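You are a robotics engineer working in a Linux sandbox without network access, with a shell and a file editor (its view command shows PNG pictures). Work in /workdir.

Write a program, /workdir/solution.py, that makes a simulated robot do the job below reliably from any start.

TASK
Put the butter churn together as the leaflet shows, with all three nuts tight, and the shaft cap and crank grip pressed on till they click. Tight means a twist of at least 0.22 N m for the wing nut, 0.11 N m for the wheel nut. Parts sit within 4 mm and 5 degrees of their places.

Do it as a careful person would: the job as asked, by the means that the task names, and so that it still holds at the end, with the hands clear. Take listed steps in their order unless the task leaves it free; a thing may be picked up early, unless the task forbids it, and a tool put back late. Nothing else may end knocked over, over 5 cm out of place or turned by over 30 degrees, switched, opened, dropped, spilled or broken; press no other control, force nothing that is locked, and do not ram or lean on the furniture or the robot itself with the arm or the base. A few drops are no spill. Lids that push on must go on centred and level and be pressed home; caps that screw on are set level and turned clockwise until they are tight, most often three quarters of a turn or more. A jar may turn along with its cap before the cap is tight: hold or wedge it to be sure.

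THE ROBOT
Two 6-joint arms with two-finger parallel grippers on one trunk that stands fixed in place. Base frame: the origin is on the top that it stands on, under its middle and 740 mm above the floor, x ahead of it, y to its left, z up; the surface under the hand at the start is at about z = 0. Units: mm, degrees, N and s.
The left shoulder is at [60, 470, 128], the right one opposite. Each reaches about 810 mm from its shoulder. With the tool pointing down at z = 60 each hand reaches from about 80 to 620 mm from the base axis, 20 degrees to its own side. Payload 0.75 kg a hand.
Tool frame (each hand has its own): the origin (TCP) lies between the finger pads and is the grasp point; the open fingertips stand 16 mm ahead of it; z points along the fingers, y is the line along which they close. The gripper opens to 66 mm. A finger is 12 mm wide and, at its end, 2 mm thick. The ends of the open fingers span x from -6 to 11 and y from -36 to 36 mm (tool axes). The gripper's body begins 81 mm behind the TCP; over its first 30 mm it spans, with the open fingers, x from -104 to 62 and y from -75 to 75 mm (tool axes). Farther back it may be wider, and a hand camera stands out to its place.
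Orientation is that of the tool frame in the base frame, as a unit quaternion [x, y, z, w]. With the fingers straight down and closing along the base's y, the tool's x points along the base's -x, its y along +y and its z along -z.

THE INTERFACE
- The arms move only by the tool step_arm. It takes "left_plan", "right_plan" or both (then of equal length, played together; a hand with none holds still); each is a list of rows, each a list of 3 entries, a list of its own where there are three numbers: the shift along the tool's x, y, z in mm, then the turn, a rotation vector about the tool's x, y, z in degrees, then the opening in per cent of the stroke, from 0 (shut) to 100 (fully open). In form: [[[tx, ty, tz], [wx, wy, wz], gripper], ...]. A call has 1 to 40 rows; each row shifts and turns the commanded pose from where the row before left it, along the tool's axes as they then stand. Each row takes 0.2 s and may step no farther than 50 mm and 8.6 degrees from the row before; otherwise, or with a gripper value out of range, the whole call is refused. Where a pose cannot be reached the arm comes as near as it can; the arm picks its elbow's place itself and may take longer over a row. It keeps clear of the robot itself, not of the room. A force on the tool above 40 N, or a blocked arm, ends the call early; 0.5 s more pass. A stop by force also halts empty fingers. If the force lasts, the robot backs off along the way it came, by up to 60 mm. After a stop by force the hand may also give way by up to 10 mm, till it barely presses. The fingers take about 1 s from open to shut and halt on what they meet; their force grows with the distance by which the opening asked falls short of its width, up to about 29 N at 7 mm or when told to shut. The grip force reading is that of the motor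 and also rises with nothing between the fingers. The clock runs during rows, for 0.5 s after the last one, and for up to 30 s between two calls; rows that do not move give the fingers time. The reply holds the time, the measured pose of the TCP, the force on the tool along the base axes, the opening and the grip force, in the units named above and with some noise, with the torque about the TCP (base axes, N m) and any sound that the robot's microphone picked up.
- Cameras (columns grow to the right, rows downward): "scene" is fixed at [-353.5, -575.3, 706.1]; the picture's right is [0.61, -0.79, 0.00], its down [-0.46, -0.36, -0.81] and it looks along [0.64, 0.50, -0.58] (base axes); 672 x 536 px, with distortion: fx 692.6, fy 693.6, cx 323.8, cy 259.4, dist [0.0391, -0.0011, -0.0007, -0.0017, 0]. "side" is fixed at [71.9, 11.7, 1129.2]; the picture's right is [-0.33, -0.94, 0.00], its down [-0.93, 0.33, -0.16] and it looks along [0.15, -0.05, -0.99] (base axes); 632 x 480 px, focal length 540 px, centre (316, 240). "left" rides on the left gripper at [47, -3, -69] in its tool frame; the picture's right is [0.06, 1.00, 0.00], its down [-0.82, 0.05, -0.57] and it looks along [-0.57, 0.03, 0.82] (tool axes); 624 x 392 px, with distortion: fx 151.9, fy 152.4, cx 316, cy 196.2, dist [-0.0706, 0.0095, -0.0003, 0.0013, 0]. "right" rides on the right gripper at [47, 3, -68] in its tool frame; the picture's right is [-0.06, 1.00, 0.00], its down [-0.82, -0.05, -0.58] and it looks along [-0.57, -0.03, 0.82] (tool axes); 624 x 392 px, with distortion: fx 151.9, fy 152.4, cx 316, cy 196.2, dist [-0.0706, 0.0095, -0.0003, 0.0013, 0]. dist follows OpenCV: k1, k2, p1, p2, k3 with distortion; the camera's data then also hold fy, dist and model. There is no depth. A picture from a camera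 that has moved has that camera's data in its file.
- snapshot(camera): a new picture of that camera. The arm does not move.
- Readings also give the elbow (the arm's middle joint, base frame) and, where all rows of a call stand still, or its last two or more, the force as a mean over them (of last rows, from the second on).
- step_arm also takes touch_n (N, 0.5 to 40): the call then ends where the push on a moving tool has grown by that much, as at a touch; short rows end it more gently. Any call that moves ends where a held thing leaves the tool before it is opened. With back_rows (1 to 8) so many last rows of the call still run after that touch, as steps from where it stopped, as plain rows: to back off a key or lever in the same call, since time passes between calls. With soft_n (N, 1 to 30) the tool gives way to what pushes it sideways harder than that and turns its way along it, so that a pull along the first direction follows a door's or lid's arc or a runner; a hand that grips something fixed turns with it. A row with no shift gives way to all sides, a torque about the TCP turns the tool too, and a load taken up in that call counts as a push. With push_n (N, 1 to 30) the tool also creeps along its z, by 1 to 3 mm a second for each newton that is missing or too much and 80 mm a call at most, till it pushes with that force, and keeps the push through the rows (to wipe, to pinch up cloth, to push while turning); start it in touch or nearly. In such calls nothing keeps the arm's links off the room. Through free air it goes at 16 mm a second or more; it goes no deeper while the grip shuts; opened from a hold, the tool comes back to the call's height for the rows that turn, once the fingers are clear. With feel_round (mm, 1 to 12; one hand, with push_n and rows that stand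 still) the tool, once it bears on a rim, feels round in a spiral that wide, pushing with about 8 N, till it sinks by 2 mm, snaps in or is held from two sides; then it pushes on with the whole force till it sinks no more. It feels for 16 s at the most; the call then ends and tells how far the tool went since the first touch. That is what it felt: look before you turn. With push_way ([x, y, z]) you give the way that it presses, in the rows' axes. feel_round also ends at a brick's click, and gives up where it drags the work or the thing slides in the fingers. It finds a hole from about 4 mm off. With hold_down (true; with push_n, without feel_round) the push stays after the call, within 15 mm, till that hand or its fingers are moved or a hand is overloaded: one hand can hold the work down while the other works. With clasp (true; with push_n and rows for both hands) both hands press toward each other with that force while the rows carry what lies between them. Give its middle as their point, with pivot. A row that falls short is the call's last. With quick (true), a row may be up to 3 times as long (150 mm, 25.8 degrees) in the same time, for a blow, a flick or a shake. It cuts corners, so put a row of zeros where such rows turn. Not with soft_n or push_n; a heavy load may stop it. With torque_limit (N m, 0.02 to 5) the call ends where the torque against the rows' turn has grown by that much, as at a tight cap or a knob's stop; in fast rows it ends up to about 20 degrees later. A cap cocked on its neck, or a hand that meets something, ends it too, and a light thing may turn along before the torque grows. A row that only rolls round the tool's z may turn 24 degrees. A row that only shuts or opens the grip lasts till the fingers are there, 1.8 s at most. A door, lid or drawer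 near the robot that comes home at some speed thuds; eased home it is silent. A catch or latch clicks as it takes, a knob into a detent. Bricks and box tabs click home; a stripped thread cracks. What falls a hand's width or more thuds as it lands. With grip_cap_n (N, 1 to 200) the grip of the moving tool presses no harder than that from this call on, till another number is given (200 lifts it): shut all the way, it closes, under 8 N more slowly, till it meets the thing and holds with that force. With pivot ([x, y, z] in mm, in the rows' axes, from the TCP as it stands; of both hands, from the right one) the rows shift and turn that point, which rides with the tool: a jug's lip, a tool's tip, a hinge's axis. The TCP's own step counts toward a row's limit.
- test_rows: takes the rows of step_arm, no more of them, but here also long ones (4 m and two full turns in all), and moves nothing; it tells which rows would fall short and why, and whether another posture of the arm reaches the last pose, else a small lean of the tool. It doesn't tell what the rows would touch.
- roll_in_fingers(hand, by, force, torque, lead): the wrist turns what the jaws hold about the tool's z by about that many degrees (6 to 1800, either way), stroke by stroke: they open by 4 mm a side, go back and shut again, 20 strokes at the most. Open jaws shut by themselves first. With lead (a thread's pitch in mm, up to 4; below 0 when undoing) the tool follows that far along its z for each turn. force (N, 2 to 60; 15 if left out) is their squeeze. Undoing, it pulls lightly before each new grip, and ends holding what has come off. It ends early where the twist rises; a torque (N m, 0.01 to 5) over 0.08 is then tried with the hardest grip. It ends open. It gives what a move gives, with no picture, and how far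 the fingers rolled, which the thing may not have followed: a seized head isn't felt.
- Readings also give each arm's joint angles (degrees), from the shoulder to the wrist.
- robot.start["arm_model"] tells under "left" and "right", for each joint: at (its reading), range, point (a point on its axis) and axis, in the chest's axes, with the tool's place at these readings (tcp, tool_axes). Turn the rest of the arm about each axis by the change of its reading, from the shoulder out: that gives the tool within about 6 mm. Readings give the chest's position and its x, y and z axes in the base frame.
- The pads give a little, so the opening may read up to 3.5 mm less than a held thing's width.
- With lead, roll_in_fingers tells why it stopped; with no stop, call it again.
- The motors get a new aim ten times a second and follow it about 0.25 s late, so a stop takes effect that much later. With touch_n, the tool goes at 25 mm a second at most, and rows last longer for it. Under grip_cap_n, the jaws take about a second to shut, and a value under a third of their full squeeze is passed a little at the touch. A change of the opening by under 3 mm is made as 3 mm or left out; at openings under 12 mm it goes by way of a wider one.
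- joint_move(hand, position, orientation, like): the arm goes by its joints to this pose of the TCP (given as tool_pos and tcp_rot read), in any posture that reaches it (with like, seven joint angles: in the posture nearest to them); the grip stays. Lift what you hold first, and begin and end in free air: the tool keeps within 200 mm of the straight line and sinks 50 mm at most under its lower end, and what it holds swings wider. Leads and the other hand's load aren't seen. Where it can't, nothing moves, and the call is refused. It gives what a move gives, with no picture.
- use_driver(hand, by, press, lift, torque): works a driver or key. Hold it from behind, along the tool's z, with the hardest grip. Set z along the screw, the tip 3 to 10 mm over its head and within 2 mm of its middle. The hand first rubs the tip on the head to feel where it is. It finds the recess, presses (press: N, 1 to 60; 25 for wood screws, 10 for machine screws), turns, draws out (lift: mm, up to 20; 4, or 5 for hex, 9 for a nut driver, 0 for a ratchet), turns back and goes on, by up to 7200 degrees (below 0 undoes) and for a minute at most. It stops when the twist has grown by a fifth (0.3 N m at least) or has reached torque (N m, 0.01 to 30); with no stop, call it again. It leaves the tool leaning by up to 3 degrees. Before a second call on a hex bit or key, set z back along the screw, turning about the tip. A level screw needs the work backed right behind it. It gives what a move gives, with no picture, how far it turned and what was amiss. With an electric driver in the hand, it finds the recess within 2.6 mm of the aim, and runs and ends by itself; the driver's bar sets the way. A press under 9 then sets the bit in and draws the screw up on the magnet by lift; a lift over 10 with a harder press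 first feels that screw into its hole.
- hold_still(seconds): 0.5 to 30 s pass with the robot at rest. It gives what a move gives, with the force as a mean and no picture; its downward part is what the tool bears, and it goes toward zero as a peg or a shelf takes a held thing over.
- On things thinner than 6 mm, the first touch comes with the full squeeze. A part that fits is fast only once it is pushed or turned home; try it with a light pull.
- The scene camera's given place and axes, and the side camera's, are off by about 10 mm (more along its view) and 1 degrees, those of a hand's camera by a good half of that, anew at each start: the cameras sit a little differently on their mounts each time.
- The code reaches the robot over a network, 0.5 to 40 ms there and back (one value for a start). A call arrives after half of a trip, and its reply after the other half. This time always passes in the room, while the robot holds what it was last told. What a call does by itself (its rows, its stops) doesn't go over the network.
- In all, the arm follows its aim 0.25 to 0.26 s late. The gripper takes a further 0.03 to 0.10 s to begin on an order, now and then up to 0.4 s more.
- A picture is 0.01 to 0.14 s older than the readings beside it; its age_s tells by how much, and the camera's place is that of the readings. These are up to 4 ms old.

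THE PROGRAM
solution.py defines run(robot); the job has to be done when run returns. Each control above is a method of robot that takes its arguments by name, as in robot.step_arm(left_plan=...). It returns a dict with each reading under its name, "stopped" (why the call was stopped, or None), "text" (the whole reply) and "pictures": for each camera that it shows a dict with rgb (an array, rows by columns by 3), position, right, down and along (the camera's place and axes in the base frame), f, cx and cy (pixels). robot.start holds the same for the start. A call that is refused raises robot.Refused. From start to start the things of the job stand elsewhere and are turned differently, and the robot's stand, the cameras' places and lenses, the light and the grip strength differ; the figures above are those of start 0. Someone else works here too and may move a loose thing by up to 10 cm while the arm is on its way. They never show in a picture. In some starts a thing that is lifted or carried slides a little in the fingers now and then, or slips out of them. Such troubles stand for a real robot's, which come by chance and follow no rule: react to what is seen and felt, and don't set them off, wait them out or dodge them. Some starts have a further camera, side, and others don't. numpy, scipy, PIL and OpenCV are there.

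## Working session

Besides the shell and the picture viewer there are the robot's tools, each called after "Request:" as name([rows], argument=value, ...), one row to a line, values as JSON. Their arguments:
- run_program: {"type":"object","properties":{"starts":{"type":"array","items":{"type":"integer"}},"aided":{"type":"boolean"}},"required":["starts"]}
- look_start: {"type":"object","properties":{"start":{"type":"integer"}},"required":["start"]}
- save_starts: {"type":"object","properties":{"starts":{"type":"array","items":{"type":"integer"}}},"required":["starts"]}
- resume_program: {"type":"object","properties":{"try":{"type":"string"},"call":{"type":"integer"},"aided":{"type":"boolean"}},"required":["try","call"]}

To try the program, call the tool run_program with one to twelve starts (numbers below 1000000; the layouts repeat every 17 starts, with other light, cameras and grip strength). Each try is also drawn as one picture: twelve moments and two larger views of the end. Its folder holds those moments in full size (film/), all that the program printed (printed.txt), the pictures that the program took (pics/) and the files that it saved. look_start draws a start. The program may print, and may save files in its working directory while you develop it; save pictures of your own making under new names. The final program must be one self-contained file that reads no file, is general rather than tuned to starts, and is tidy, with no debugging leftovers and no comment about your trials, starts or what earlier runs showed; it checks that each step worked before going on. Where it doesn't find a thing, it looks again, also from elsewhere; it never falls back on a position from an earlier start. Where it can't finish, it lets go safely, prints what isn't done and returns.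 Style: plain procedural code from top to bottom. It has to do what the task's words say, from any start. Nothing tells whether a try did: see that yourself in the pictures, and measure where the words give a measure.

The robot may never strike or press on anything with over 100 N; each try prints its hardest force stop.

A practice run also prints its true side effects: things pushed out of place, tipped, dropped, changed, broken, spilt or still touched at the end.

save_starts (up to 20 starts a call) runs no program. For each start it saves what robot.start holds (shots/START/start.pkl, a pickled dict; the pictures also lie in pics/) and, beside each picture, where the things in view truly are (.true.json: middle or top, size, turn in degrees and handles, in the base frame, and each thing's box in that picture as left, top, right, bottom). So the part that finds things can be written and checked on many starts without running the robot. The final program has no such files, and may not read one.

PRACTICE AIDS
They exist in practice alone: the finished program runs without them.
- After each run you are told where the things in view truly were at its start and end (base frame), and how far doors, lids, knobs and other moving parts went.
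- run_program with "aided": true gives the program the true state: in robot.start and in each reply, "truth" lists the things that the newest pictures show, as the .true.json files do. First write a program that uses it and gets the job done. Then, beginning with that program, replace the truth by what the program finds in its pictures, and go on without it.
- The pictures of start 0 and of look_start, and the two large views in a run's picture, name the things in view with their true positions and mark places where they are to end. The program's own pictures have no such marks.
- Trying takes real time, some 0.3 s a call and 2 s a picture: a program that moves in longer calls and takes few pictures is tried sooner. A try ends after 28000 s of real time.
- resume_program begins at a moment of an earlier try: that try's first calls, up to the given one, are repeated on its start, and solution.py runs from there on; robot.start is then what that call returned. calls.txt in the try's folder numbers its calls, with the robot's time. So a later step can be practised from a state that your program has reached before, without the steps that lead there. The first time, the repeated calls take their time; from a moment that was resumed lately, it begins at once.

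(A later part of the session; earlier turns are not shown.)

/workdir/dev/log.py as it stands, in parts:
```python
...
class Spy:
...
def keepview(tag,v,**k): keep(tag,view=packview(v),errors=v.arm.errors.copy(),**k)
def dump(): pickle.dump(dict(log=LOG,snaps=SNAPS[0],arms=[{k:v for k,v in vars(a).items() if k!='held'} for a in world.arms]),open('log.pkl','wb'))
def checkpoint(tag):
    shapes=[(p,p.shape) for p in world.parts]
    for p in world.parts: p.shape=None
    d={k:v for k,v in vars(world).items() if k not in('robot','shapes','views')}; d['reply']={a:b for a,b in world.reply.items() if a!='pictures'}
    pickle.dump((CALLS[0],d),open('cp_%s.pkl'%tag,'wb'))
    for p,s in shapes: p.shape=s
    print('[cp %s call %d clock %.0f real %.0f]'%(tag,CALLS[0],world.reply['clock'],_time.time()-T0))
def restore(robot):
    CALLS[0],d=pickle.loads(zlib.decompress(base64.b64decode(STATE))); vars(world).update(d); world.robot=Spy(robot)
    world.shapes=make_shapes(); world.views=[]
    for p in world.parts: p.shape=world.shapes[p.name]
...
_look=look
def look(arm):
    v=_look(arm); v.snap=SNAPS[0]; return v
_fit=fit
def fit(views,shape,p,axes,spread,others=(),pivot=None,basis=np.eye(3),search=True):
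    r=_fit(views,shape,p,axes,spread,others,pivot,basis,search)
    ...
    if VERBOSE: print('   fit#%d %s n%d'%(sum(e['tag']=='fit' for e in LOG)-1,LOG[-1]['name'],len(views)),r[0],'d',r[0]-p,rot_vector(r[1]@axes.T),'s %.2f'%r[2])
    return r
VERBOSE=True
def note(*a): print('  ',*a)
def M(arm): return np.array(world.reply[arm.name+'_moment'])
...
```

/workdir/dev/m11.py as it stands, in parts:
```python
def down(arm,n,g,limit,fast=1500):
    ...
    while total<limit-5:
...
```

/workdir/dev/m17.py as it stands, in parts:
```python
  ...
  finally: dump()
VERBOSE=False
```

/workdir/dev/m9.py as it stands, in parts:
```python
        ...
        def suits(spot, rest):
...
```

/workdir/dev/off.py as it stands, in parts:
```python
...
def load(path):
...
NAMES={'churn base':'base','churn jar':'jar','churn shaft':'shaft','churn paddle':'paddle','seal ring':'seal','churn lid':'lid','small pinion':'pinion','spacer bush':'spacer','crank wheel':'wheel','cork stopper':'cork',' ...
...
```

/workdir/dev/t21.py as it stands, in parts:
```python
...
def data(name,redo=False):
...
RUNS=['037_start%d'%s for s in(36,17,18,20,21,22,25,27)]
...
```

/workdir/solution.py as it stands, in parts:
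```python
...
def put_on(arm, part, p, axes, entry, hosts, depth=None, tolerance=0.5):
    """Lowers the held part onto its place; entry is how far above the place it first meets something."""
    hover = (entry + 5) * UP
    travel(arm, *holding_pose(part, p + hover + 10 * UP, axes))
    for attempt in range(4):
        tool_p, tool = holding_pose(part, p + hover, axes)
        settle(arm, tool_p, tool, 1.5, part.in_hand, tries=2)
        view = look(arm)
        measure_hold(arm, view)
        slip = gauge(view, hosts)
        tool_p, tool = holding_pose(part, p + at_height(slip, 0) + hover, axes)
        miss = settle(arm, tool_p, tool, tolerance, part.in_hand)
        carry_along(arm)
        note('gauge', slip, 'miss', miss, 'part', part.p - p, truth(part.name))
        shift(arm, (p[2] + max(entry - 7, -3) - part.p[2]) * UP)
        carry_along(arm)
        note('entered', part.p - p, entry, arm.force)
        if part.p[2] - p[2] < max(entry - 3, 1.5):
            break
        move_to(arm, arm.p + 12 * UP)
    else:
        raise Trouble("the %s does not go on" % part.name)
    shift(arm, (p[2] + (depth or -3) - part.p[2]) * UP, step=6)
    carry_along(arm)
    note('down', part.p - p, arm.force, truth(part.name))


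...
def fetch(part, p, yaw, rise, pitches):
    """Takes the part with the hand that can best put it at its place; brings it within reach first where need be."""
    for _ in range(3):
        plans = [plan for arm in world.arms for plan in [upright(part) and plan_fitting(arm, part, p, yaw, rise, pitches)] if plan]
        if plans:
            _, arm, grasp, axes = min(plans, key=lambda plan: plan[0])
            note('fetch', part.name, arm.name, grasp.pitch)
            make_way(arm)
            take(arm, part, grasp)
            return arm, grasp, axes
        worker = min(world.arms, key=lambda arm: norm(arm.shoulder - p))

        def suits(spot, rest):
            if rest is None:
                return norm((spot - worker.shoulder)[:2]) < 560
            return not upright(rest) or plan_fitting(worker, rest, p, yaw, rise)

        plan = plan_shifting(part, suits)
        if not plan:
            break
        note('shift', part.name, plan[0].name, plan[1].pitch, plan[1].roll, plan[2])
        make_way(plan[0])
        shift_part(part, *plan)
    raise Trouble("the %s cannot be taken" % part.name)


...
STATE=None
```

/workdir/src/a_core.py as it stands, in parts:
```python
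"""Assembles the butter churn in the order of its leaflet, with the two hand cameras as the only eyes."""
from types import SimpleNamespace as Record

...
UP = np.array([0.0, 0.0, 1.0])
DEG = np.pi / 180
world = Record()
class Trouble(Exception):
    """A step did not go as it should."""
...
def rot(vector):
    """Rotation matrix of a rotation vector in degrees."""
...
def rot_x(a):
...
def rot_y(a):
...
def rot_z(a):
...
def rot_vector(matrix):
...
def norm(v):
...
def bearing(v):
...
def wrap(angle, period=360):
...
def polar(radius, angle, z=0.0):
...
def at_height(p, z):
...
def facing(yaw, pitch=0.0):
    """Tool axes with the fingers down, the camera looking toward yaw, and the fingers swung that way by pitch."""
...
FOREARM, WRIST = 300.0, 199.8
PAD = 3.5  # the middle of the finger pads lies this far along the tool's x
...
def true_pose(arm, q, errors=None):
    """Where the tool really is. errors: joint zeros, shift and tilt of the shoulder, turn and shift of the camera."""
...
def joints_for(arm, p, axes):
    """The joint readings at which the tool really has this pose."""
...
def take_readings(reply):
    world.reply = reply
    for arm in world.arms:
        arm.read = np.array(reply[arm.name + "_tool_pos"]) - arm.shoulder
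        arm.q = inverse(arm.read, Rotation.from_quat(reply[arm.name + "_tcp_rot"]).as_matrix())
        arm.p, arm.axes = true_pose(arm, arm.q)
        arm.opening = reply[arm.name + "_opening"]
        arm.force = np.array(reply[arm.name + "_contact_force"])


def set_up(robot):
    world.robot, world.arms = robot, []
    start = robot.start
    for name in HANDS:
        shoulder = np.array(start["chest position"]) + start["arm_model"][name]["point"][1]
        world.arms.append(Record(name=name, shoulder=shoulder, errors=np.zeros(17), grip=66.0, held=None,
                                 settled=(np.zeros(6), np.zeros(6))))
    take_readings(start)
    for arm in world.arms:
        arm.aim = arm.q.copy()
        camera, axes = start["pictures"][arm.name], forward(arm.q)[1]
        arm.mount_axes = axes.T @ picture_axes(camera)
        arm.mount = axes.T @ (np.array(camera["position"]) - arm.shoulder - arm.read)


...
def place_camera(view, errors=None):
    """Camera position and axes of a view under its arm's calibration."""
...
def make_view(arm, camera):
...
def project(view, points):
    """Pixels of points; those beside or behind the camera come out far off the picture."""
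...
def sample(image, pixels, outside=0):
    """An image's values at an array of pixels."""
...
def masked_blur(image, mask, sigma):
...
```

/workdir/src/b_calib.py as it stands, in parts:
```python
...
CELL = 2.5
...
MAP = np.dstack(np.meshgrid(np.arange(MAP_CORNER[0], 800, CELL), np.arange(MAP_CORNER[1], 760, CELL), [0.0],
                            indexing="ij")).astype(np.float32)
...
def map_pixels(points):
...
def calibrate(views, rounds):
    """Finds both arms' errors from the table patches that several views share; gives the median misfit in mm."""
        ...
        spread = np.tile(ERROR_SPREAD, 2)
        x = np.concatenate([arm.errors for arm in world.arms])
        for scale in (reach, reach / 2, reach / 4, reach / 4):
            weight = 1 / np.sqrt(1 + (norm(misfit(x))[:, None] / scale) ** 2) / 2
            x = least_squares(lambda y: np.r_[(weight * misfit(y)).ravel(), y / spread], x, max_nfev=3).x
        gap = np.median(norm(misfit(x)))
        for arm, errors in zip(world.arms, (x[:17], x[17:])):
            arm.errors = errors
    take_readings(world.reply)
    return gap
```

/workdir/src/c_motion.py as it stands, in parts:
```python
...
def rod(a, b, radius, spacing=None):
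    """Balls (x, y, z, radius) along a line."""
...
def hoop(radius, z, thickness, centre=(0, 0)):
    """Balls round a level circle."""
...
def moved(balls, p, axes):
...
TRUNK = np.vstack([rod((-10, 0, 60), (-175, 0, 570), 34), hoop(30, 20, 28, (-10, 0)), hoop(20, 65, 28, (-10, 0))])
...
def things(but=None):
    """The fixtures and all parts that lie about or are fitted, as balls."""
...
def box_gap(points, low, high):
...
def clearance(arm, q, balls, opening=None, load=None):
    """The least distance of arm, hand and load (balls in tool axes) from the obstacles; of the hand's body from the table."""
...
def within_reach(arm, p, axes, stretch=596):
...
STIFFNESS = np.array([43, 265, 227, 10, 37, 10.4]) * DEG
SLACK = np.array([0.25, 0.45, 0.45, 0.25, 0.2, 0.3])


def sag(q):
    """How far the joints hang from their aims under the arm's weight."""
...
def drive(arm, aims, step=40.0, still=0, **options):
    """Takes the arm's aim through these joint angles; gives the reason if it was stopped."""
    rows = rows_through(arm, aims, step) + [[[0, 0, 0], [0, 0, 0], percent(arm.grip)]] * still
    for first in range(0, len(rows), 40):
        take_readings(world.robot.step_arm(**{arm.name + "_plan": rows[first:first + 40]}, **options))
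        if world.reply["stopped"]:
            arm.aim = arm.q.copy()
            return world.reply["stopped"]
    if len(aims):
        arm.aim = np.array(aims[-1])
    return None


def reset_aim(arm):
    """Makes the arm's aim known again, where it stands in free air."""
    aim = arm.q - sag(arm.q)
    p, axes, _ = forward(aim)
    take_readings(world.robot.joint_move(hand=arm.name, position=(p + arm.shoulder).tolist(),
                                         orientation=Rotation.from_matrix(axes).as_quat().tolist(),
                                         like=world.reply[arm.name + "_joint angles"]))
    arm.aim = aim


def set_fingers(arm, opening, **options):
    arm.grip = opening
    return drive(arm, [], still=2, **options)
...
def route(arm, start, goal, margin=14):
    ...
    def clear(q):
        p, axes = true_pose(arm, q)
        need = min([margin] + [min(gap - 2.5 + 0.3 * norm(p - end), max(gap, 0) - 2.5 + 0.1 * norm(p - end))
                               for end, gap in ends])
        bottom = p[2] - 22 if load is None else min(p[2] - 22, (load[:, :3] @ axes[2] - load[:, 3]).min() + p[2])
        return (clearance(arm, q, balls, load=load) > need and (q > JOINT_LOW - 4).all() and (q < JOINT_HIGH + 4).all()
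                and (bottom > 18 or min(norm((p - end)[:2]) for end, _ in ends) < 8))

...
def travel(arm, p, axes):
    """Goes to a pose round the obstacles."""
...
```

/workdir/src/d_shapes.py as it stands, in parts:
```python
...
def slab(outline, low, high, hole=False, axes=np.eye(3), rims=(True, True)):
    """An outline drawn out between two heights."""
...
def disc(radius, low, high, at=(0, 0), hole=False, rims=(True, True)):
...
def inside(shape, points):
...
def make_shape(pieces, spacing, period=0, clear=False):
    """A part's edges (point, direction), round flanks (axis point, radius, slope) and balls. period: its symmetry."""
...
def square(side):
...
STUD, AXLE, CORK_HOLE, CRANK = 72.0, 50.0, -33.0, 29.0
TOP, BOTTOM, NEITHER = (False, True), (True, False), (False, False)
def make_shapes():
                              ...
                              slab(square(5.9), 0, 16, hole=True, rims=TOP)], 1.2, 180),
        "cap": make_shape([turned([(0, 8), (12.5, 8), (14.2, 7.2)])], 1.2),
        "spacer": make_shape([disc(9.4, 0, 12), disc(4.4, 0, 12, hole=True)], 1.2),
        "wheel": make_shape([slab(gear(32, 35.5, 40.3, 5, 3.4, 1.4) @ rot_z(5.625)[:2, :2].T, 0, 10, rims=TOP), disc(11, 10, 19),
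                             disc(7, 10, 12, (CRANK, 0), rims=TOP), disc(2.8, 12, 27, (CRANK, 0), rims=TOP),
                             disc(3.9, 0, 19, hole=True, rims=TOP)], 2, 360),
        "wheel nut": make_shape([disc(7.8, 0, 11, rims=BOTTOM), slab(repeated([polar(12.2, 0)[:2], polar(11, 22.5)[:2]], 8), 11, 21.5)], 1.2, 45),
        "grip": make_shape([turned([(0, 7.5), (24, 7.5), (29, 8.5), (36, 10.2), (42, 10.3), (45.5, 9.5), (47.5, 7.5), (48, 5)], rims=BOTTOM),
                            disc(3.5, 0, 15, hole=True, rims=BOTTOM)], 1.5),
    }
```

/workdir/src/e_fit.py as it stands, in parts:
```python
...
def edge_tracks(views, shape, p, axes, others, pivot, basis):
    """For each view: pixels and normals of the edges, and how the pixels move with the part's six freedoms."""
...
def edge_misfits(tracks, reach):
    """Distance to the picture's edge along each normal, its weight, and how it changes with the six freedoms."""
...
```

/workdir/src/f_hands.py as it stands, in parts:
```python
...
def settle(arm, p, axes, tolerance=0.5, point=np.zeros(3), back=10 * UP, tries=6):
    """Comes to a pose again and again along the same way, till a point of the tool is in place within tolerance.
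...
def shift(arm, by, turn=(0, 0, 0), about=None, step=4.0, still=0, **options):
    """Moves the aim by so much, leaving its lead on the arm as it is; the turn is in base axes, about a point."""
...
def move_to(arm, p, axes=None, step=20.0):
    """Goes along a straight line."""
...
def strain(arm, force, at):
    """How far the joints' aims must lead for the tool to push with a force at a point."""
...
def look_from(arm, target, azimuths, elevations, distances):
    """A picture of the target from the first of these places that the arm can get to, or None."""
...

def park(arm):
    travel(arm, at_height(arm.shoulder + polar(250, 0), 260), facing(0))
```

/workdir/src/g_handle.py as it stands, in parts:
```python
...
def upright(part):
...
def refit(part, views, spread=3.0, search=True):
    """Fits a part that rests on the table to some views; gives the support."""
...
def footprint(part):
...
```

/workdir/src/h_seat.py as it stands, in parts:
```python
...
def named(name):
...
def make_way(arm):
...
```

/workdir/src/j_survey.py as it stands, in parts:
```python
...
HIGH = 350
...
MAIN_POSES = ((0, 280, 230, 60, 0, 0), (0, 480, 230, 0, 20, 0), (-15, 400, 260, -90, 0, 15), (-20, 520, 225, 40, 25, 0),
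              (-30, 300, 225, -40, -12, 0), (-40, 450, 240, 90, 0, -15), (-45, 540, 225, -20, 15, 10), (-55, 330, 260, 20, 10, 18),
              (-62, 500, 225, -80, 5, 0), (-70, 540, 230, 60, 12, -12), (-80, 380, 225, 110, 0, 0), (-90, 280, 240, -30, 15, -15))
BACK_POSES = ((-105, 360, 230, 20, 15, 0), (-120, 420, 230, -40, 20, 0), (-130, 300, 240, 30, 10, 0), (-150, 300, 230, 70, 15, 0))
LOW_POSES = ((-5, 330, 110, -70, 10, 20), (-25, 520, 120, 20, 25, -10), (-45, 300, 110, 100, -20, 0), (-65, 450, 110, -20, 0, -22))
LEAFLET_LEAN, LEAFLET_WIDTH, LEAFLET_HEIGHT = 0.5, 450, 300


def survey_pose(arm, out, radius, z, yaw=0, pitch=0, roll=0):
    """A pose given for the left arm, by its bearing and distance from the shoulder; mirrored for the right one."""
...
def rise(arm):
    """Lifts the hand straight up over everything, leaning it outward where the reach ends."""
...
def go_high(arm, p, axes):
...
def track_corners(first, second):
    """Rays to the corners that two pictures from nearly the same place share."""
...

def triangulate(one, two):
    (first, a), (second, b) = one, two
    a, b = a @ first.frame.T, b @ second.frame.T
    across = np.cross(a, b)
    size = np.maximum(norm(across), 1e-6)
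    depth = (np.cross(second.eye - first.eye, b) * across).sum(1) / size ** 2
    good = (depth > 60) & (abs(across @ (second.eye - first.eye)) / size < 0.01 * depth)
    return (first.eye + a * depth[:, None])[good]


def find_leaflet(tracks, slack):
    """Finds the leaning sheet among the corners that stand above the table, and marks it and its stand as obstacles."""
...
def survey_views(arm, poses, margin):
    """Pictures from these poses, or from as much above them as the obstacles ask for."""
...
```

```bash
cd /workdir; cp -r src /tmp/src_old; mkdir -p old; cp -r src old/src_037; python3 - <<'E'
s=open('src/d_shapes.py').read()
s=s.replace('''                            disc(3.5, 0, 15, hole=True, rims=BOTTOM)], 1.5),
    }
''','''                            disc(3.5, 0, 15, hole=True, rims=BOTTOM)], 1.5),
        "wheel from afar": make_shape([disc(38.5, 0, 10, rims=TOP), disc(11, 10, 19), disc(7, 10, 12, (CRANK, 0), rims=TOP),
                                       disc(2.8, 12, 27, (CRANK, 0), rims=TOP)], 3, 360),
        "pinion from afar": make_shape([disc(12.3, 0, 9.7), disc(8, 9.7, 16, rims=TOP)], 2),
        "wheel nut from afar": make_shape([disc(7.8, 0, 11, rims=BOTTOM), disc(11.7, 11, 21.5)], 2),
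        "pinion's hole": make_shape([disc(8, 9.7, 16, rims=NEITHER), slab(square(5.9), 0, 16, hole=True, rims=TOP)], 0.5, 90),
    }
''')
open('src/d_shapes.py','w').write(s)
E
cat > src/k_find.py <<'E'


# ---------------------------------------------------------------- finding the parts

# The range of each part's colour against the table's, in logarithms: lightness, red over green, green over blue.
BRASS = (-0.95, 0.1), (0.1, 0.35), (0.4, 1.1)
PALE_WOOD = (-0.35, 0.2), (0.1, 0.25), (0.19, 0.38)
COLOURS = {
    "base": ((-0.5, -0.1), (-0.26, -0.13), (0.03, 0.14)),
    "lid": PALE_WOOD,
    "seal": ((-0.6, -0.1), (0.4, 0.9), (0.22, 0.55)),
    "wheel": ((-0.8, -0.1), (0.55, 1.4), (-0.05, 0.16)),
    "jar": ((-0.2, 0.0), (-0.12, -0.04), (-0.01, 0.03)),
    "paddle": ((-1.1, 0.1), (0.1, 0.27), (0.2, 0.45)),
    "holder": PALE_WOOD,
    "grip": ((-1.3, -0.4), (0.12, 0.4), (0.02, 0.18)),
    "cork": ((-0.4, 0.15), (0.15, 0.28), (0.26, 0.42)),
    "pinion": BRASS,
    "wing nut": BRASS,
    "spacer": ((-1.5, -0.4), (-0.05, 0.04), (-0.06, 0.04)),
    "cap": ((0.14, 0.7), (-0.04, 0.04), (-0.04, 0.04)),
    "wheel nut": ((-0.7, 0.5), (-0.04, 0.04), (-0.05, 0.04)),
}
BARE_TABLE = (-0.06, 0.06), (-0.02, 0.02), (-0.02, 0.02)
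SHADED_TABLE = (-0.3, 0.12), (-0.03, 0.03), (-0.03, 0.03)
# How the parts that do not stand upright rest: their axes and the height of their origin.
LYING = {"wing nut": (rot_x(90), 7.8), "grip": (rot_y(86), 7.5)}


def top_view(views):
    """The table as seen from above, in colours against the table's own."""
    grid, layers, weights = MAP + np.float32([0, 0, 7]), [], []
    for view in views:
        pixels, distance = project(view, grid), norm(grid - view.eye)
        shown = (pixels > 2).all(2) & (pixels < [view.rgb.shape[1] - 3, 175]).all(2) & (distance < 1.9 * view.eye[2])
        tones = np.log(view.rgb.astype(np.float32) + 6) - np.float32(view.table_light + view.table_hue)
        layers.append(sample(tones, pixels).astype(np.float16))
        weights.append(np.float32(shown * view.eye[2] ** 2 / distance ** 4))
    best = np.argsort(-np.array(weights), 0)[:5]
    count = (np.array(weights) > 0).sum(0).clip(0, 5)
    layers = np.take_along_axis(np.array(layers), best[..., None], 0).astype(np.float32)
    layers[np.arange(len(best))[:, None, None] >= count] = np.inf
    tones = np.take_along_axis(np.sort(layers, 0), ((count - 1).clip(0) // 2)[None, ..., None], 0)[0]
    tones[count == 0] = -3
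    light = tones.mean(2)
    grey = np.float32((abs(tones - light[..., None]).max(2) < 0.04) & (abs(light) < 0.6))
    around = masked_blur(light, grey, 10)
    around = masked_blur(light, grey * (abs(light - around) < 0.1), 8)
    return np.dstack([light - around, tones[..., 0] - tones[..., 1], tones[..., 1] - tones[..., 2]])


def likeness(top, colour):
    """How well each cell of the top view agrees with a range of colours, from 0 to 1."""
    low, high = np.float32(colour).T
    slack = np.float32([0.03, 0.006, 0.006]) + 0.12 * np.minimum(abs(low), abs(high))
    return np.exp(-0.5 * ((np.maximum(np.maximum(low - top, top - high), 0) / slack) ** 2).sum(2))


def silhouette(shape, p, axes, half):
    """The cells round the origin that a part covers."""
    marks = np.arange(-3 * half - 1, 3 * half + 2) * CELL / 3
    points = np.stack(np.meshgrid(marks, marks, [2.0, 7.0, 12.0], indexing="ij"), -1)
    covered = inside(shape, (points.reshape(-1, 3) - p) @ axes).reshape(points.shape[:3]).any(2)
    return cv2.resize(np.float32(covered), (2 * half + 1,) * 2, interpolation=cv2.INTER_AREA)


def free_cells():
    """The cells of the map that no known thing covers."""
    free = np.ones(MAP.shape[:2], np.float32)
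    feet = [hoop(105, 0, 8, arm.shoulder[:2]) for arm in world.arms] + [hoop(60, 0, 8, (-10, 0)), world.leaflet_balls]
    for balls in feet + [footprint(part) for part in world.parts if part.found]:
        outline = cv2.convexHull(np.round(map_pixels(balls)).astype(np.int32))
        cv2.fillPoly(free, [outline], 0)
        cv2.polylines(free, [outline], True, 0, 5)
    return free


def candidates(part, top, count):
    """The likeliest poses of a part in the top view, each with its score."""
    shape = world.shapes.get(part.name + " from afar", part.shape)
    axes, z = LYING.get(part.name, (np.eye(3), 0))
    p = at_height(-axes[:, 2] * (shape.height - 10) / 2, z)
    half = int(max(shape.radius, 25) / CELL) + 12
    body = silhouette(shape, p, axes, half)
    away = ndimage.distance_transform_edt(body < 0.3) * CELL - 14 * shape.clear
    rim = np.float32((away > 3) & (away < 11))
    like = likeness(top, COLOURS[part.name]) * (1 - likeness(top, BARE_TABLE)) * free_cells()
    unlike = np.maximum(like, 0.6 * (1 - likeness(top, SHADED_TABLE)))
    period = 360 if part.name in LYING else shape.period * (shape.radius > 44)
    yaws, scores = np.arange(0, max(period, 1), 6 if shape.radius > 60 else 15), []
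    for yaw in yaws:
        turn = cv2.getRotationMatrix2D((half, half), float(yaw), 1)
        within, around = (cv2.warpAffine(k, turn, k.shape) / k.sum() for k in (body, rim))
        scores.append(cv2.filter2D(like, -1, within) - cv2.filter2D(unlike, -1, around))
    score, found = np.max(scores, 0), []
    while len(found) < count and score.max() > 0.12:
        cell = np.unravel_index(score.argmax(), score.shape)
        turn = rot_z(yaws[np.argmax([s[cell] for s in scores])])
        found.append(Record(name=part.name, shape=shape, p=MAP[cell] + turn @ p, axes=turn @ axes, score=score[cell]))
        score[norm(MAP - MAP[cell]) < max(1.2 * shape.radius, 22)] = -1
    return found


def nearest_views(views, p, count):
    """The views that show a point of the table best."""
    shown = [view for view in views for u, v in [project(view, p)] if 20 < u < view.rgb.shape[1] - 20 and 15 < v < 170]
    return sorted(shown, key=lambda view: norm(view.eye - p))[:count]


def refit_either_way(part, views, spread):
    """Fits a part as it is taken to lie and, where that may be mistaken, also turned about."""
    turns = range(0, 360, 30) if part.name == "wheel" else (0, 180) if part.name == "lid" or not upright(part) else (0,)
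    guesses = [Record(**{**vars(part), "p": middle(part) + rot_z(turn) @ (part.p - middle(part)),
                         "axes": rot_z(turn) @ part.axes, "stands_for": part}) for turn in turns]
    supports = [refit(guess, views, spread) for guess in guesses]
    best = guesses[int(np.argmax(supports))]
    part.p, part.axes = best.p, best.axes
    return max(supports)


def find_parts(views, wanted):
    """Finds parts by their colour and outline from above, and proves each by its edges in the views."""
    top = top_view(views)
    for part in wanted:
        part.found = False
    for part in wanted:
        proven = []
        for guess in candidates(part, top, 2 if part.shape.radius > 50 else 8):
            near = nearest_views(views, middle(guess), 6)
            support = refit_either_way(guess, near, 8 if part.shape.clear else 4)
            note('guess', part.name, guess.p, '%.2f %.2f' % (guess.score, support), len(near))
            if support > (0.2 if part.shape.clear else 0.28):
                proven.append((guess.score + 2 * support, len(proven), guess))
            if support > 0.5 and guess.score > 0.55:
                break
        if proven:
            guess = max(proven)[2]
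            part.p, part.axes, part.found = guess.p, guess.axes, True
        if proven and part.name == "holder" and named("shaft").in_holder:
            named("shaft").p, named("shaft").found = part.p + 4 * UP, True


def search(wanted):
    """Looks for parts again: first round the place where they were, then all over the table from new places."""
    for turn, count in ((0, 6), (5, 32), (-5, 32)):
        poses = [(arm, (out + turn, radius, z, yaw + 5 * turn, pitch, roll))
                 for arm in world.arms for out, radius, z, yaw, pitch, roll in MAIN_POSES + BACK_POSES]
        nearness = [min(norm((survey_pose(arm, *pose)[0] - part.p)[:2]) for part in wanted) for arm, pose in poses]
        poses = [poses[n] for n in sorted(np.argsort(nearness)[:count])]
        views = []
        for arm in world.arms:
            if any(owner is arm for owner, _ in poses):
                make_way(arm)
                views += survey_views(arm, [pose for owner, pose in poses if owner is arm], 20)
        find_parts(views, wanted)
        wanted = [part for part in wanted if not part.found]
        if not wanted:
            return
    raise Trouble("the %s is not to be found" % wanted[0].name)


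def survey():
    """Finds the leaflet's stand, calibrates both arms and finds all parts."""
    for arm in world.arms:
        reset_aim(arm)
        rise(arm)
    for arm in world.arms:
        go_high(arm, *survey_pose(arm, 0, 250, HIGH))
    tracks = [track for arm in world.arms for track in leaflet_tracks(arm)]
    find_leaflet(tracks, 25)
    views = []
    for arm in world.arms:
        views += survey_views(arm, MAIN_POSES, 20) + survey_views(arm, BACK_POSES, 30)
        park(arm)
    gap = calibrate(views, ((16, 1), (10, 2), (4, 4)))
    note('calibrated', len(views), gap)
    if gap > 3:
        raise Trouble("the arms cannot be calibrated")
    for track in tracks:
        for view, _ in track:
            place_camera(view)
    find_leaflet(tracks, 7)
    wanted = [part for part in world.parts if part.name in COLOURS]
    find_parts(views, wanted)
    if not all(part.found for part in wanted):
        search([part for part in wanted if not part.found])
    corners = [part.p for part in world.parts] + [arm.shoulder for arm in world.arms]
    world.table = cv2.convexHull(np.float32(corners)[:, :2].copy())
E
python3 - <<'E'
s=open('/workdir/src/j_survey.py').read()
s=s.replace('''LOW_POSES = ((-5, 330, 110, -70, 10, 20), (-25, 520, 120, 20, 25, -10), (-45, 300, 110, 100, -20, 0), (-65, 450, 110, -20, 0, -22))
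LEAFLET_LEAN, LEAFLET_WIDTH, LEAFLET_HEIGHT = 0.5, 450, 300
''','''LEAFLET_POSES = ((-62, 400, HIGH, 50, 10), (-33, 390, HIGH, -3, 32))
LEAFLET_LEAN, LEAFLET_WIDTH, LEAFLET_HEIGHT = 0.5, 430, 280
''')
s=s.replace('''def triangulate(one, two):''','''def leaflet_tracks(arm):
    """Corners seen in pairs of pictures from high up."""
    tracks = []
    for out, *rest in LEAFLET_POSES:
        pair = []
        for step in (0, 4.5):
            go_high(arm, *survey_pose(arm, out + step, *rest))
            pair.append(look(arm))
        tracks.append(track_corners(*pair))
    go_high(arm, *survey_pose(arm, 0, 250, HIGH))
    return tracks


def triangulate(one, two):''')
s="\n\n"+s.lstrip("\n")
open('/workdir/src/j_survey.py','w').write(s)
E
grep -n "stands_for" src/*.py
```

```text
src/c_motion.py:42:    skipped = [getattr(but, "stands_for", but)] + [arm.held for arm in world.arms]
src/g_handle.py:210:    return Record(**{**vars(part), "p": p, "axes": axes, "stands_for": part})
src/k_find.py:114:                         "axes": rot_z(turn) @ part.axes, "stands_for": part}) for turn in turns]
```

```bash
cd /workdir; python3 - <<'E'
s=open('src/a_core.py').read()
s=s.replace('''    world.reply = reply
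    for arm''','''    world.reply = reply
    world.clicks += bool(re.search(r"heard:.*(snap|click)", reply["text"]))
    for arm''')
s=s.replace('''    world.robot, world.arms = robot, []
''','''    world.robot, world.arms, world.clicks = robot, [], 0
''')
s=s.replace("from types import","import re\nfrom types import")
open('src/a_core.py','w').write(s)

s=open('src/b_calib.py').read()
s=s.replace("    take_readings(world.reply)\n    return gap","    for arm in world.arms:\n        arm.p, arm.axes = true_pose(arm, arm.q)\n    return gap")
open('src/b_calib.py','w').write(s)

s=open('src/c_motion.py').read()
s=s.replace('''        if world.reply["stopped"]:
            arm.aim = arm.q.copy()
            return world.reply["stopped"]
    if len(aims):
        arm.aim = np.array(aims[-1])
    return None
''','''        if world.reply["stopped"]:
            arm.aim = arm.q.copy()
            note('STOPPED', arm.name, world.reply["stopped"], arm.p, arm.force)
            check_hold(arm)
            return world.reply["stopped"]
    if len(aims):
        arm.aim = np.array(aims[-1])
    check_hold(arm)
    return None


def check_hold(arm):
    """Notices when the held part has left the fingers."""
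    part = arm.held
    if part and arm.grip == 0 and (arm.opening < 0.5 * part.width - 2 or re.search("left the|leaves|slip", world.reply["stopped"] or "")):
        note('SLIP', part.name, arm.opening, world.reply["text"])
        part.p = at_height(arm.p + arm.axes @ part.in_hand, 0)
        arm.held, part.found = None, False
        raise Trouble("the %s has slipped out of the fingers" % part.name)
''')
s=s.replace("(bottom > 18 or","(bottom > min(CRUISE, 18 + 0.3 * min(norm((p - end)[:2]) for end, _ in ends)) or")
s=s.replace('''SLACK = np.array([0.25, 0.45, 0.45, 0.25, 0.2, 0.3])
''','''SLACK = np.array([0.25, 0.45, 0.45, 0.25, 0.2, 0.3])
CRUISE = 45  # the least height of hand and load on their way
''')
open('src/c_motion.py','w').write(s)

s=open('src/k_find.py').read()
s=s.replace('''def candidates(part, top, count):
    """The likeliest poses of a part in the top view, each with its score."""
    shape = world.shapes.get(part.name + " from afar", part.shape)
    axes, z = LYING.get(part.name, (np.eye(3), 0))
''','''def candidates(part, axes, z, top, count):
    """The likeliest poses in the top view of a part that rests in this way, each with its score."""
    shape = world.shapes.get(part.name + " from afar", part.shape)
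''')
s=s.replace("period = 360 if part.name in LYING else shape.period * (shape.radius > 44)","period = 360 if axes[2, 2] < 0.9 else shape.period * (shape.radius > 44 or part.name == \"wing nut\")")
s=s.replace('''        proven = []
        for guess in candidates(part, top, 2 if part.shape.radius > 50 else 8):
''','''        rests = [(np.eye(3), 0)] + LYING.get(part.name, [])
        guesses, proven = [guess for rest in rests for guess in candidates(part, *rest, top, 6)], []
        for guess in sorted(guesses, key=lambda guess: -guess.score)[:2 if part.shape.radius > 50 else 8]:
''')
s=s.replace('LYING = {"wing nut": (rot_x(90), 7.8), "grip": (rot_y(86), 7.5)}','LYING = {"wing nut": [(rot_x(90), 7.8)], "grip": [(rot_y(86), 7.5)]}')
s=s.replace("# How the parts that do not stand upright rest:","# The other ways in which parts may rest than upright:")
s+='''

def examine(part):
    """Fits a loose part to pictures from close by; searches for it where it is gone."""
    for _ in range(3):
        holder = named("holder") if part.name == "shaft" and part.in_holder else part
        if not (part.found and holder.found):
            search([holder])
        arm = nearest_arm(part.p)
        make_way(arm)
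        if holder is not part:
            views = look_round(arm, part.p + 110 * UP, 140, (30, 45), (-40, 40))
            support = refit(holder, views, 3)
            part.p, part.axes, _ = fit(views, part.shape, holder.p + 4 * UP, part.axes, [1, 1, 0, 1, 1, 30])
        else:
            views = look_round(arm, middle(part), 92 + 0.8 * part.shape.radius + 0.6 * part.shape.height, (55, 68, 42), (-35, 35))
            support = fit_closely(part, views)
        note('examine', part.name, len(views), part.p, part.axes[:, 2], bearing(part.axes[:, 0]), '%.2f' % support, seen(part.name))
        if support > 0.3:
            if part.name == "pinion":
                find_square(part, views + look_round(arm, part.p + 16 * UP, 78, (70, 60), (-45, 45)))
            return
        holder.found = False
    raise Trouble("the %s cannot be made out" % part.name)


def fit_closely(part, views):
    """Fits a resting part, first by its plain shape and then by its teeth where it has any; gives the support."""
    if part.name + " from afar" not in world.shapes:
        return refit_either_way(part, views, 3.5)
    plain = Record(**{**vars(part), "shape": world.shapes[part.name + " from afar"], "stands_for": part})
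    support = refit(plain, views, 4)
    turn = {"wheel": 1.5, "pinion": 12, "wheel nut": 15}[part.name]
    part.p, part.axes, fine = fit(views, part.shape, plain.p, plain.axes, [0.7, 0.7, 0, 0, 0, turn], neighbours(part))
    note('plain, fine', support, fine)
    return max(support, fine)


def find_square(pinion, views):
    """Turns the pinion's model on by whole teeth till its square hole agrees with the views."""
    pinion.p, pinion.axes, _ = fit(views, pinion.shape, pinion.p, pinion.axes, [0.7, 0.7, 0.5, 0, 0, 4], neighbours(pinion))
    turns = [rot_z(36 * k) @ pinion.axes for k in range(5)]
    supports = [fit(views, world.shapes["pinion's hole"], pinion.p, axes, [0.2, 0.2, 0.2, 0, 0, 0.3], search=False)[2] for axes in turns]
    pinion.axes = turns[int(np.argmax(supports))]
    note('square', len(views), np.array(supports), bearing(pinion.axes[:, 0]), seen('pinion'))
'''
open('src/k_find.py','w').write(s)

s=open('src/f_hands.py').read()
s=s.replace('''def park(arm):
    travel(arm, at_height(arm.shoulder + polar(250, 0), 260), facing(0))
''','''def look_round(arm, target, distance, elevations, sides):
    """Pictures of the target from these sides, counted from the side of the arm's shoulder."""
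    home = bearing(arm.shoulder - target)
    views = [look_from(arm, target, home + side + np.array([0, 20, -20, -side]), elevations, distance * np.array([1, 1.3, 1.8]))
             for side in sides]
    return [view for view in views if view]


def nearest_arm(p):
    return min(world.arms, key=lambda arm: norm(arm.shoulder - p))


def park(arm):
    travel(arm, at_height(arm.shoulder + polar(250, 0), 260), facing(0))


def make_way(arm):
    """Parks the other arm."""
    for other in world.arms:
        if other is not arm and norm(other.p - other.shoulder - polar(250, 0, 130)) > 40:
            park(other)
''')
open('src/f_hands.py','w').write(s)
E
cat > src/g_handle.py <<'E'

# ---------------------------------------------------------------- taking parts and setting them down

# How each upright part is taken: radius and height of the point between the pads, the lowest level for the
# fingertips, the width there, and the bearings of the closing line.
ALL_ROUND = range(0, 180, 15)
GRIPS = {
    "jar": (50.5, 97, 82, 3, range(0, 360, 15)),
    "shaft": (0, 124, 110, 7, ALL_ROUND),
    "paddle": (27, 23, 15, 6, range(0, 360, 90)),
    "seal": (49.2, 12, 3, 11.6, range(0, 360, 15)),
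    "lid": (0, 21, 16, 24, ALL_ROUND),
    "wing nut": (0, 9, 5, 15.6, [90]),
    "cork": (0, 19, 13, 26, ALL_ROUND),
    "pinion": (0, 6, 2.5, 26.5, range(18, 180, 36)),
    "cap": (0, 8, 3, 16, ALL_ROUND),
    "spacer": (0, 7, 2.5, 19, ALL_ROUND),
    "wheel": (0, 15, 11.5, 22, ALL_ROUND),
    "wheel nut": (0, 16, 9, 22.6, np.arange(22.5, 180, 45)),
    "grip": (0, 39, 28, 20.6, ALL_ROUND),
}
# For a part on its side: the height along its axis at which it is taken, the width there, and how far the hand can
# lean over when it stands the part up.
LYING_GRIPS = {"wing nut": (15.5, 36, 46), "grip": (38, 20.6, 58)}
PITCHES, LYING_PITCHES = (0, 15, -15, 30, -30), (0, 20, -20, 39, -39)


def named(name, slot=0):
    return [part for part in world.parts if part.name == name][slot]


def upright(part):
    return part.axes[2, 2] > 0.9


def middle(part):
    return part.p + part.axes[:, 2] * (part.shape.height - 10) / 2


def grasps(part, pitches, rolls=(0,)):
    """The ways to take a part: pose of the tool, the point between the pads and the part's width there."""
    if upright(part):
        radius, height, floor, width, bearings = GRIPS[part.name]
        own = bearing(part.axes[:, 0])
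        spots = [(part.p + part.axes @ polar(radius, b, height), own + b + 90 * (part.name == "paddle")) for b in bearings]
        floor += part.p[2]
    else:
        height, width, _ = LYING_GRIPS[part.name]
        spots, floor = [(part.p + height * part.axes[:, 2], bearing(part.axes[:, 2]) + 90)], 1.5
    top = part.p[2] + (part.shape.balls @ np.r_[part.axes[2], 1]).max()
    for point, closing in spots:
        for yaw in (closing + 90, closing - 90):
            for pitch in pitches:
                for roll in rolls:
                    axes = facing(yaw, pitch) @ rot_x(roll)
                    tip = floor + 5 * abs(axes[2, 0]) + (width / 2 + 2) * abs(axes[2, 1])
                    beyond = max((point[2] - tip) / -axes[2, 2], 2.5)
                    p = point + axes @ [-PAD, 0, beyond - 16]
                    yield Record(p=p, axes=axes, point=point, width=width, opening=width + 16, pitch=pitch, roll=roll,
                                 rise=max(top - tip, 0) + 16, in_hand=(part.p - p) @ axes, in_hand_axes=axes.T @ part.axes)


def strain_of_pose(arm, p, axes, rise, opening, balls, margin):
    """How awkward it is to come down to a pose from above; None if it cannot be done."""
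    if not (within_reach(arm, p, axes, 598) and within_reach(arm, p + rise * UP, axes, 598)):
        return None
    q = joints_for(arm, p, axes)
    gap = clearance(arm, q, balls, opening)
    if gap > margin:
        gap = min(gap, clearance(arm, joints_for(arm, p + rise * UP, axes), balls, opening))
    if gap < margin:
        return None
    stretch = norm(p - WRIST * axes[:, 2] - arm.shoulder)
    return 0.05 * abs(q[5]) + 0.1 * abs(q[3]) + 0.5 * max(stretch - 575, 0) + 1.5 * max(14 - gap, 0)


def pegs(part):
    """The balls of a part's axle or pin, which the hand must keep off."""
    balls = part.shape.balls
    return balls[(part.name in ("lid", "wheel")) & (balls[:, 2] > 15) & (norm(balls[:, :2]) > 20)]


def ranked_grasps(arm, part, pitches, rolls=(0,)):
    balls, ranked = np.vstack([things(but=part), moved(pegs(part), part.p, part.axes)]), []
    for grasp in grasps(part, pitches, rolls):
        cost = strain_of_pose(arm, grasp.p, grasp.axes, grasp.rise + 10, grasp.opening, balls, 3 if part.p[2] < 9 else 0)
        if cost is not None:
            grasp.cost = cost + 0.6 * abs(grasp.pitch) + 2 * abs(grasp.roll)
            ranked.append(grasp)
    return sorted(ranked, key=lambda grasp: grasp.cost)


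def holding_pose(hold, p, axes):
    """The tool's pose that puts a held part at this pose."""
    tool = axes @ hold.in_hand_axes.T
    return p - tool @ hold.in_hand, tool


def neighbours(part, within=130):
    return [other for other in world.parts if other is not getattr(part, "stands_for", part) and other.found
            and norm((other.p - part.p)[:2]) < within]


def refit(part, views, spread=3.0):
    """Fits a resting part to some views; gives the support."""
    yaw = 2 * spread if part.shape.period or not upright(part) else 0
    part.p, part.axes, support = fit(views, part.shape, part.p, part.axes, [spread, spread, 0, 0, 0, yaw], neighbours(part),
                                     middle(part))
    return support


def carry_along(arm):
    """Updates the held part's pose from the tool's."""
    part = arm.held
    part.p, part.axes = arm.p + arm.axes @ part.in_hand, arm.axes @ part.in_hand_axes


def take(arm, part, grasp):
    """Takes a part with the grasp, as it lies now, and lifts it a little."""
    make_way(arm)
    set_fingers(arm, grasp.opening)
    p, axes = holding_pose(grasp, part.p, part.axes)
    travel(arm, p + (grasp.rise + 10) * UP, axes)
    views = [look(arm)]
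    support = refit(part, views)
    note('hover', part.name, arm.name, grasp.pitch, '%.2f' % support)
    if support < 0.2:
        raise Trouble("the %s is not where it was" % part.name)
    p, axes = holding_pose(grasp, part.p, part.axes)
    settle(arm, p + grasp.rise * UP, axes, 0.9, tries=3)
    shift(arm, p - arm.p, step=8)
    if abs(p[2] - arm.p[2]) > 1.2:
        shift(arm, (p[2] - arm.p[2]) * UP)
    part.support = refit(part, views + [look(arm)], 1.5)
    set_fingers(arm, 0)
    note('at grasp', (arm.p - p) @ axes, '%.2f' % part.support, 'opening', arm.opening, grasp.width)
    if not grasp.width - 6 < arm.opening < grasp.width + 4:
        set_fingers(arm, grasp.opening)
        move_to(arm, arm.p + (grasp.rise + 10) * UP)
        raise Trouble("the fingers have not got hold of the %s" % part.name)
    arm.held, part.grasp, part.width, part.in_holder = part, grasp, grasp.width, False
    part.in_hand, part.in_hand_axes = (part.p - arm.p) @ arm.axes, arm.axes.T @ part.axes
    part.pinch = (grasp.point - grasp.p) @ grasp.axes
    part.in_hand[1] = grasp.in_hand[1]
    move_to(arm, arm.p + 30 * UP, step=8)
    measure_hold(arm, look(arm))


def measure_hold(arm, view, spread=(1.5, 1.5, 0.3, 1.5, 2, 3)):
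    """Finds how the held part sits in the fingers, where it may have slid."""
    part = arm.held
    p, axes = view.p + view.axes @ part.in_hand, view.axes @ part.in_hand_axes
    spread = np.array(spread) * [1, 1, 1, 1, 1, part.shape.period > 0 or part.name in ("jar", "seal")]
    pinch = view.p + view.axes @ part.pinch
    fits = [fit([view], part.shape, p, axes, spread, (), pinch, view.axes)]
    if fits[0][2] < 0.85 * part.support:
        fits.append(fit([view], part.shape, p, axes, spread * [2, 1, 10, 2, 4, 4], (), pinch, view.axes))
    note('hold', part.name, [((f[0] - p) @ view.axes, rot_vector(axes.T @ f[1]) @ part.in_hand_axes.T, round(f[2], 2)) for f in fits])
    p, axes, support = fits[-1] if fits[-1][2] > fits[0][2] + 0.04 else fits[0]
    part.in_hand, part.in_hand_axes = (p - view.p) @ view.axes, view.axes.T @ axes
    carry_along(arm)
    return support


def relax(arm):
    """Takes the strain out of the arm where it stands."""
    drive(arm, [arm.q - sag(arm.q)], 4)


def let_go(arm):
    part = arm.held
    carry_along(arm)
    relax(arm)
    set_fingers(arm, part.grasp.opening)
    arm.held = None
    move_to(arm, arm.p + (part.grasp.rise + 10) * UP, step=10)


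def footprint(part):
    return moved(part.shape.balls, part.p, part.axes) * [1, 1, 0, 1]


def free_spots(part, keep_off):
    """Spots of the table with room for a part, the roomy and near ones first."""
    spots = MAP[::8, ::8].reshape(-1, 3).astype(float)
    reach = np.min([norm((spots - arm.shoulder)[:, :2]) for arm in world.arms], 0)
    spots = np.array([spot for spot in spots[(reach > 240) & (reach < 545)] if cv2.pointPolygonTest(world.table, spot[:2], False) > 0])
    balls = np.vstack([footprint(other) for other in world.parts if other.found and other is not part] + list(keep_off)
                      + [TRUNK[TRUNK[:, 2] < 120] + [0, 0, 0, 25], world.leaflet_balls + [0, 0, 0, 25]])
    spare = np.array([(norm(balls[:, :2] - spot[:2]) - balls[:, 3]).min() for spot in spots])
    spare -= part.shape.radius if upright(part) else part.shape.height - 10
    order = np.argsort(0.15 * norm(spots - part.p) - np.minimum(spare, 55))
    return spots[order][spare[order] > 14]


def set_down_poses(part, grasp, spot):
    """Poses of a held part on the table at a spot: upright, if it stands or is held so that it can be stood up."""
    axes = part.axes
    if not upright(part) and abs(grasp.pitch) > 35 and grasp.axes[:, 2] @ at_height(axes[:, 2], 0) < 0:
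        way = np.cross(axes[:, 2], UP)
        axes = rot(way / norm(way) * min(np.arccos(axes[2, 2]) / DEG, abs(grasp.pitch) + LYING_GRIPS[part.name][2])) @ axes
        spot = spot + 7.6 * norm(axes[:2, 2]) * UP
    elif not upright(part):
        spot = spot + part.p[2] * UP
    return [(spot, rot_z(yaw) @ axes) for yaw in range(0, 360, 20)]


def at_rest(part, p, axes):
    """The part as it will rest once it is let go at this pose."""
    if axes[2, 2] > 0.9:
        p, axes = at_height(p, 0), rot_z(bearing(axes[:, 0]))
    return Record(**{**vars(part), "p": p, "axes": axes, "stands_for": part})


def plan_shifting(part, spots, suits):
    """An arm and a grasp with which a part can be brought to one of the spots so that it suits there, and its pose."""
    choices = [(not upright(at_rest(part, *set_down_poses(part, grasp, np.zeros(3))[0])), grasp.cost, arm.name, n, arm, grasp)
               for arm in world.arms
               for n, grasp in enumerate(ranked_grasps(arm, part, PITCHES if upright(part) else LYING_PITCHES, (0, 7, -7)))]
    balls, tried = things(but=part), {}
    for *_, arm, grasp in sorted(choices):
        kind = arm.name, grasp.pitch, grasp.roll, round(grasp.in_hand_axes[0, 2])
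        tried[kind] = tried.get(kind, 0) + 1
        if tried[kind] > 2:
            continue
        for spot in [spot for spot in spots if norm((spot - arm.shoulder)[:2]) < 585 + 3 * abs(grasp.pitch)][:25]:
            poses = [(strain_of_pose(arm, *holding_pose(grasp, p, axes), grasp.rise + 14, grasp.opening, balls, 4), n, p, axes)
                     for n, (p, axes) in enumerate(set_down_poses(part, grasp, spot))]
            for _, _, p, axes in sorted(pose for pose in poses if pose[0] is not None)[:4]:
                if suits(at_rest(part, p, axes)):
                    return arm, grasp, p, axes
    return None


def shift_part(part, arm, grasp, p, axes):
    """Takes a part and sets it down elsewhere on the table."""
    note('shift', part.name, arm.name, grasp.pitch, grasp.roll, part.p, '->', p, axes[:, 2])
    take(arm, part, grasp)
    tool = holding_pose(grasp, p, axes)[1]
    tool_p = p - tool @ part.in_hand
    travel(arm, tool_p + 24 * UP, tool)
    settle(arm, tool_p + 14 * UP, tool, 2, tries=1)
    shift(arm, (tool_p[2] - arm.p[2] - 2) * UP)
    note('set down', arm.p - tool_p, arm.force)
    let_go(arm)
    rest = at_rest(part, p, axes)
    part.p, part.axes = at_height(part.p, rest.p[2]), rest.axes
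    support = refit(part, [look(arm)], 4)
    note('rests', part.p, '%.2f' % support, seen(part.name))
E
cat > src/l_base.py <<'E'


# ---------------------------------------------------------------- making room, and drawing the base within reach

WORK_REACH = 465  # farther from a shoulder than this, the hand cannot stand upright over the churn's top
TRAIL = 110  # the base swings in behind the stud that it is drawn by, like a trailer of this length


def drawn(p, axes, arm, length):
    """The poses (place, axes, stud) through which the base goes while its nearer stud is drawn toward a shoulder."""
    side = np.sign(axes[:, 0] @ (arm.shoulder - p))
    stud, poses = p + side * STUD * axes[:, 0], []
    way = polar(1, bearing(arm.shoulder - stud))
    for _ in range(int(length / 10)):
        axes = rot_z(10 / TRAIL * np.cross(side * axes[:, 0], way)[2] / DEG) @ axes
        stud = stud + 10 * way
        poses.append((stud - side * STUD * axes[:, 0], axes, stud))
    return poses


def in_the_way(base, poses):
    """The things that the base, or the hand on its stud, would come too near on this way, and by how much."""
    others = [(part, footprint(part)) for part in world.parts if part.found and part is not base and part.name != "shaft"]
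    others.append((None, np.vstack([TRUNK[TRUNK[:, 2] < 150], world.leaflet_balls[world.leaflet_balls[:, 2] < 60]]) * [1, 1, 0, 1]))
    near = []
    for part, balls in others:
        gaps = np.array([(box_gap((balls[:, :3] - p) @ axes, (-95, -65, -99), (95, 65, 99)) - balls[:, 3]).min()
                         for p, axes, _ in [(base.p, base.axes, None)] + poses])
        lack = (np.minimum(gaps[0] - 1, 10 + 0.5 * np.arange(len(gaps))) - gaps).max()
        if part and part.name == "holder":
            lack = max([lack] + [60 - norm(stud - part.p) for _, _, stud in poses])
        if lack > 0:
            near.append((part, lack))
    return near


def shaft_pitch(p):
    """How far the hand that takes the shaft must lean to bring it over this place."""
    arm = nearest_arm(named("shaft").p)
    out = bearing(p - arm.shoulder)
    return next((pitch for pitch in range(0, 45, 5) if within_reach(arm, at_height(p, 280), facing(out, pitch), 594)), 200)


def plan_drawing(base):
    """The arm that is to work on the churn, the next pull (arm, length), the base's way, and the parts in that way."""
    plans = []
    for worker, helper in (world.arms, world.arms[::-1]):
        for first in (0, 30, 60, 90, 120):
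            poses = drawn(base.p, base.axes, helper, first)
            p, axes = poses[-1][:2] if poses else (base.p, base.axes)
            if first or norm((p - worker.shoulder)[:2]) > WORK_REACH + 10:
                onward = drawn(p, axes, worker, 400)
                poses += onward[:1 + sum(norm((pose[0] - worker.shoulder)[:2]) > WORK_REACH for pose in onward)]
            near = in_the_way(base, poses)
            cost = sum(1 + 0.5 * lack if part is None or part.name == "holder" else 1.5 if part.name == "jar" else 1 for part, lack in near)
            cost += len(poses) / 15 + 0.7 * (first > 0) + shaft_pitch(poses[-1][0] if poses else p) / 14
            cost -= 0.5 * (worker is world.worker)
            plans.append((cost, len(plans), worker, (helper, first) if first else (worker, 10 * len(poses)), poses,
                          [part for part, _ in near if part and part.name != "holder"]))
    note('plans', [(plan[2].name, round(plan[0], 1), plan[3][1], len(plan[4]), [part.name for part in plan[5]]) for plan in sorted(plans)[:4]])
    return min(plans)[2:]


def pull_base(arm, base, length):
    """Draws the base toward the arm's shoulder by its nearer stud."""
    stud = min((base.p + base.axes @ [side * STUD, 0, 85] for side in (1, -1)), key=lambda p: norm(p - arm.shoulder))
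    out, balls = bearing(stud - arm.shoulder), things(but=base)
    poses = [(strain_of_pose(arm, stud - PAD * axes[:, 0], axes, 100, 30, balls, 5), pitch, turn, axes)
             for pitch in range(0, 45, 10) for turn in range(-90, 91, 30) for axes in [facing(out + turn, pitch)]]
    poses = [(cost + 0.5 * pitch + 0.1 * abs(turn), turn, pitch, axes) for cost, pitch, turn, axes in poses if cost is not None]
    if not poses:
        raise Trouble("the base cannot be taken hold of")
    axes = min(poses)[3]
    grip = stud - PAD * axes[:, 0]
    make_way(arm)
    set_fingers(arm, 30)
    travel(arm, grip + 100 * UP, axes)
    if refit(base, [look(arm)], 2) < 0.25:
        raise Trouble("the base is not where it was")
    settle(arm, grip + 90 * UP, axes, 1.5, tries=2)
    move_to(arm, grip)
    set_fingers(arm, 0)
    start, poses = arm.p, drawn(base.p, base.axes, arm, length + 40)
    for _ in range(length // 15 + 4 if arm.opening > 2 else 0):
        left = length - norm((arm.p - start)[:2])
        if left < 5 or shift(arm, polar(-min(left, 25), out) + (start[2] - arm.p[2]) * UP, step=5):
            break
        note('pull', arm.p - start, arm.force)
    relax(arm)
    set_fingers(arm, 30)
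    base.p, base.axes, _ = poses[np.clip(int(norm((arm.p - start)[:2]) / 10 - 0.5), 0, len(poses) - 1)]
    move_to(arm, arm.p + 95 * UP)
    views = look_round(arm, base.p + 30 * UP, 260, (60, 72), (0,))
    expected = base.p, bearing(base.axes[:, 0])
    base.found = refit(base, views, 9) > 0.3
    note('pulled', base.found, base.p - expected[0], bearing(base.axes[:, 0]) - expected[1], seen('base'))


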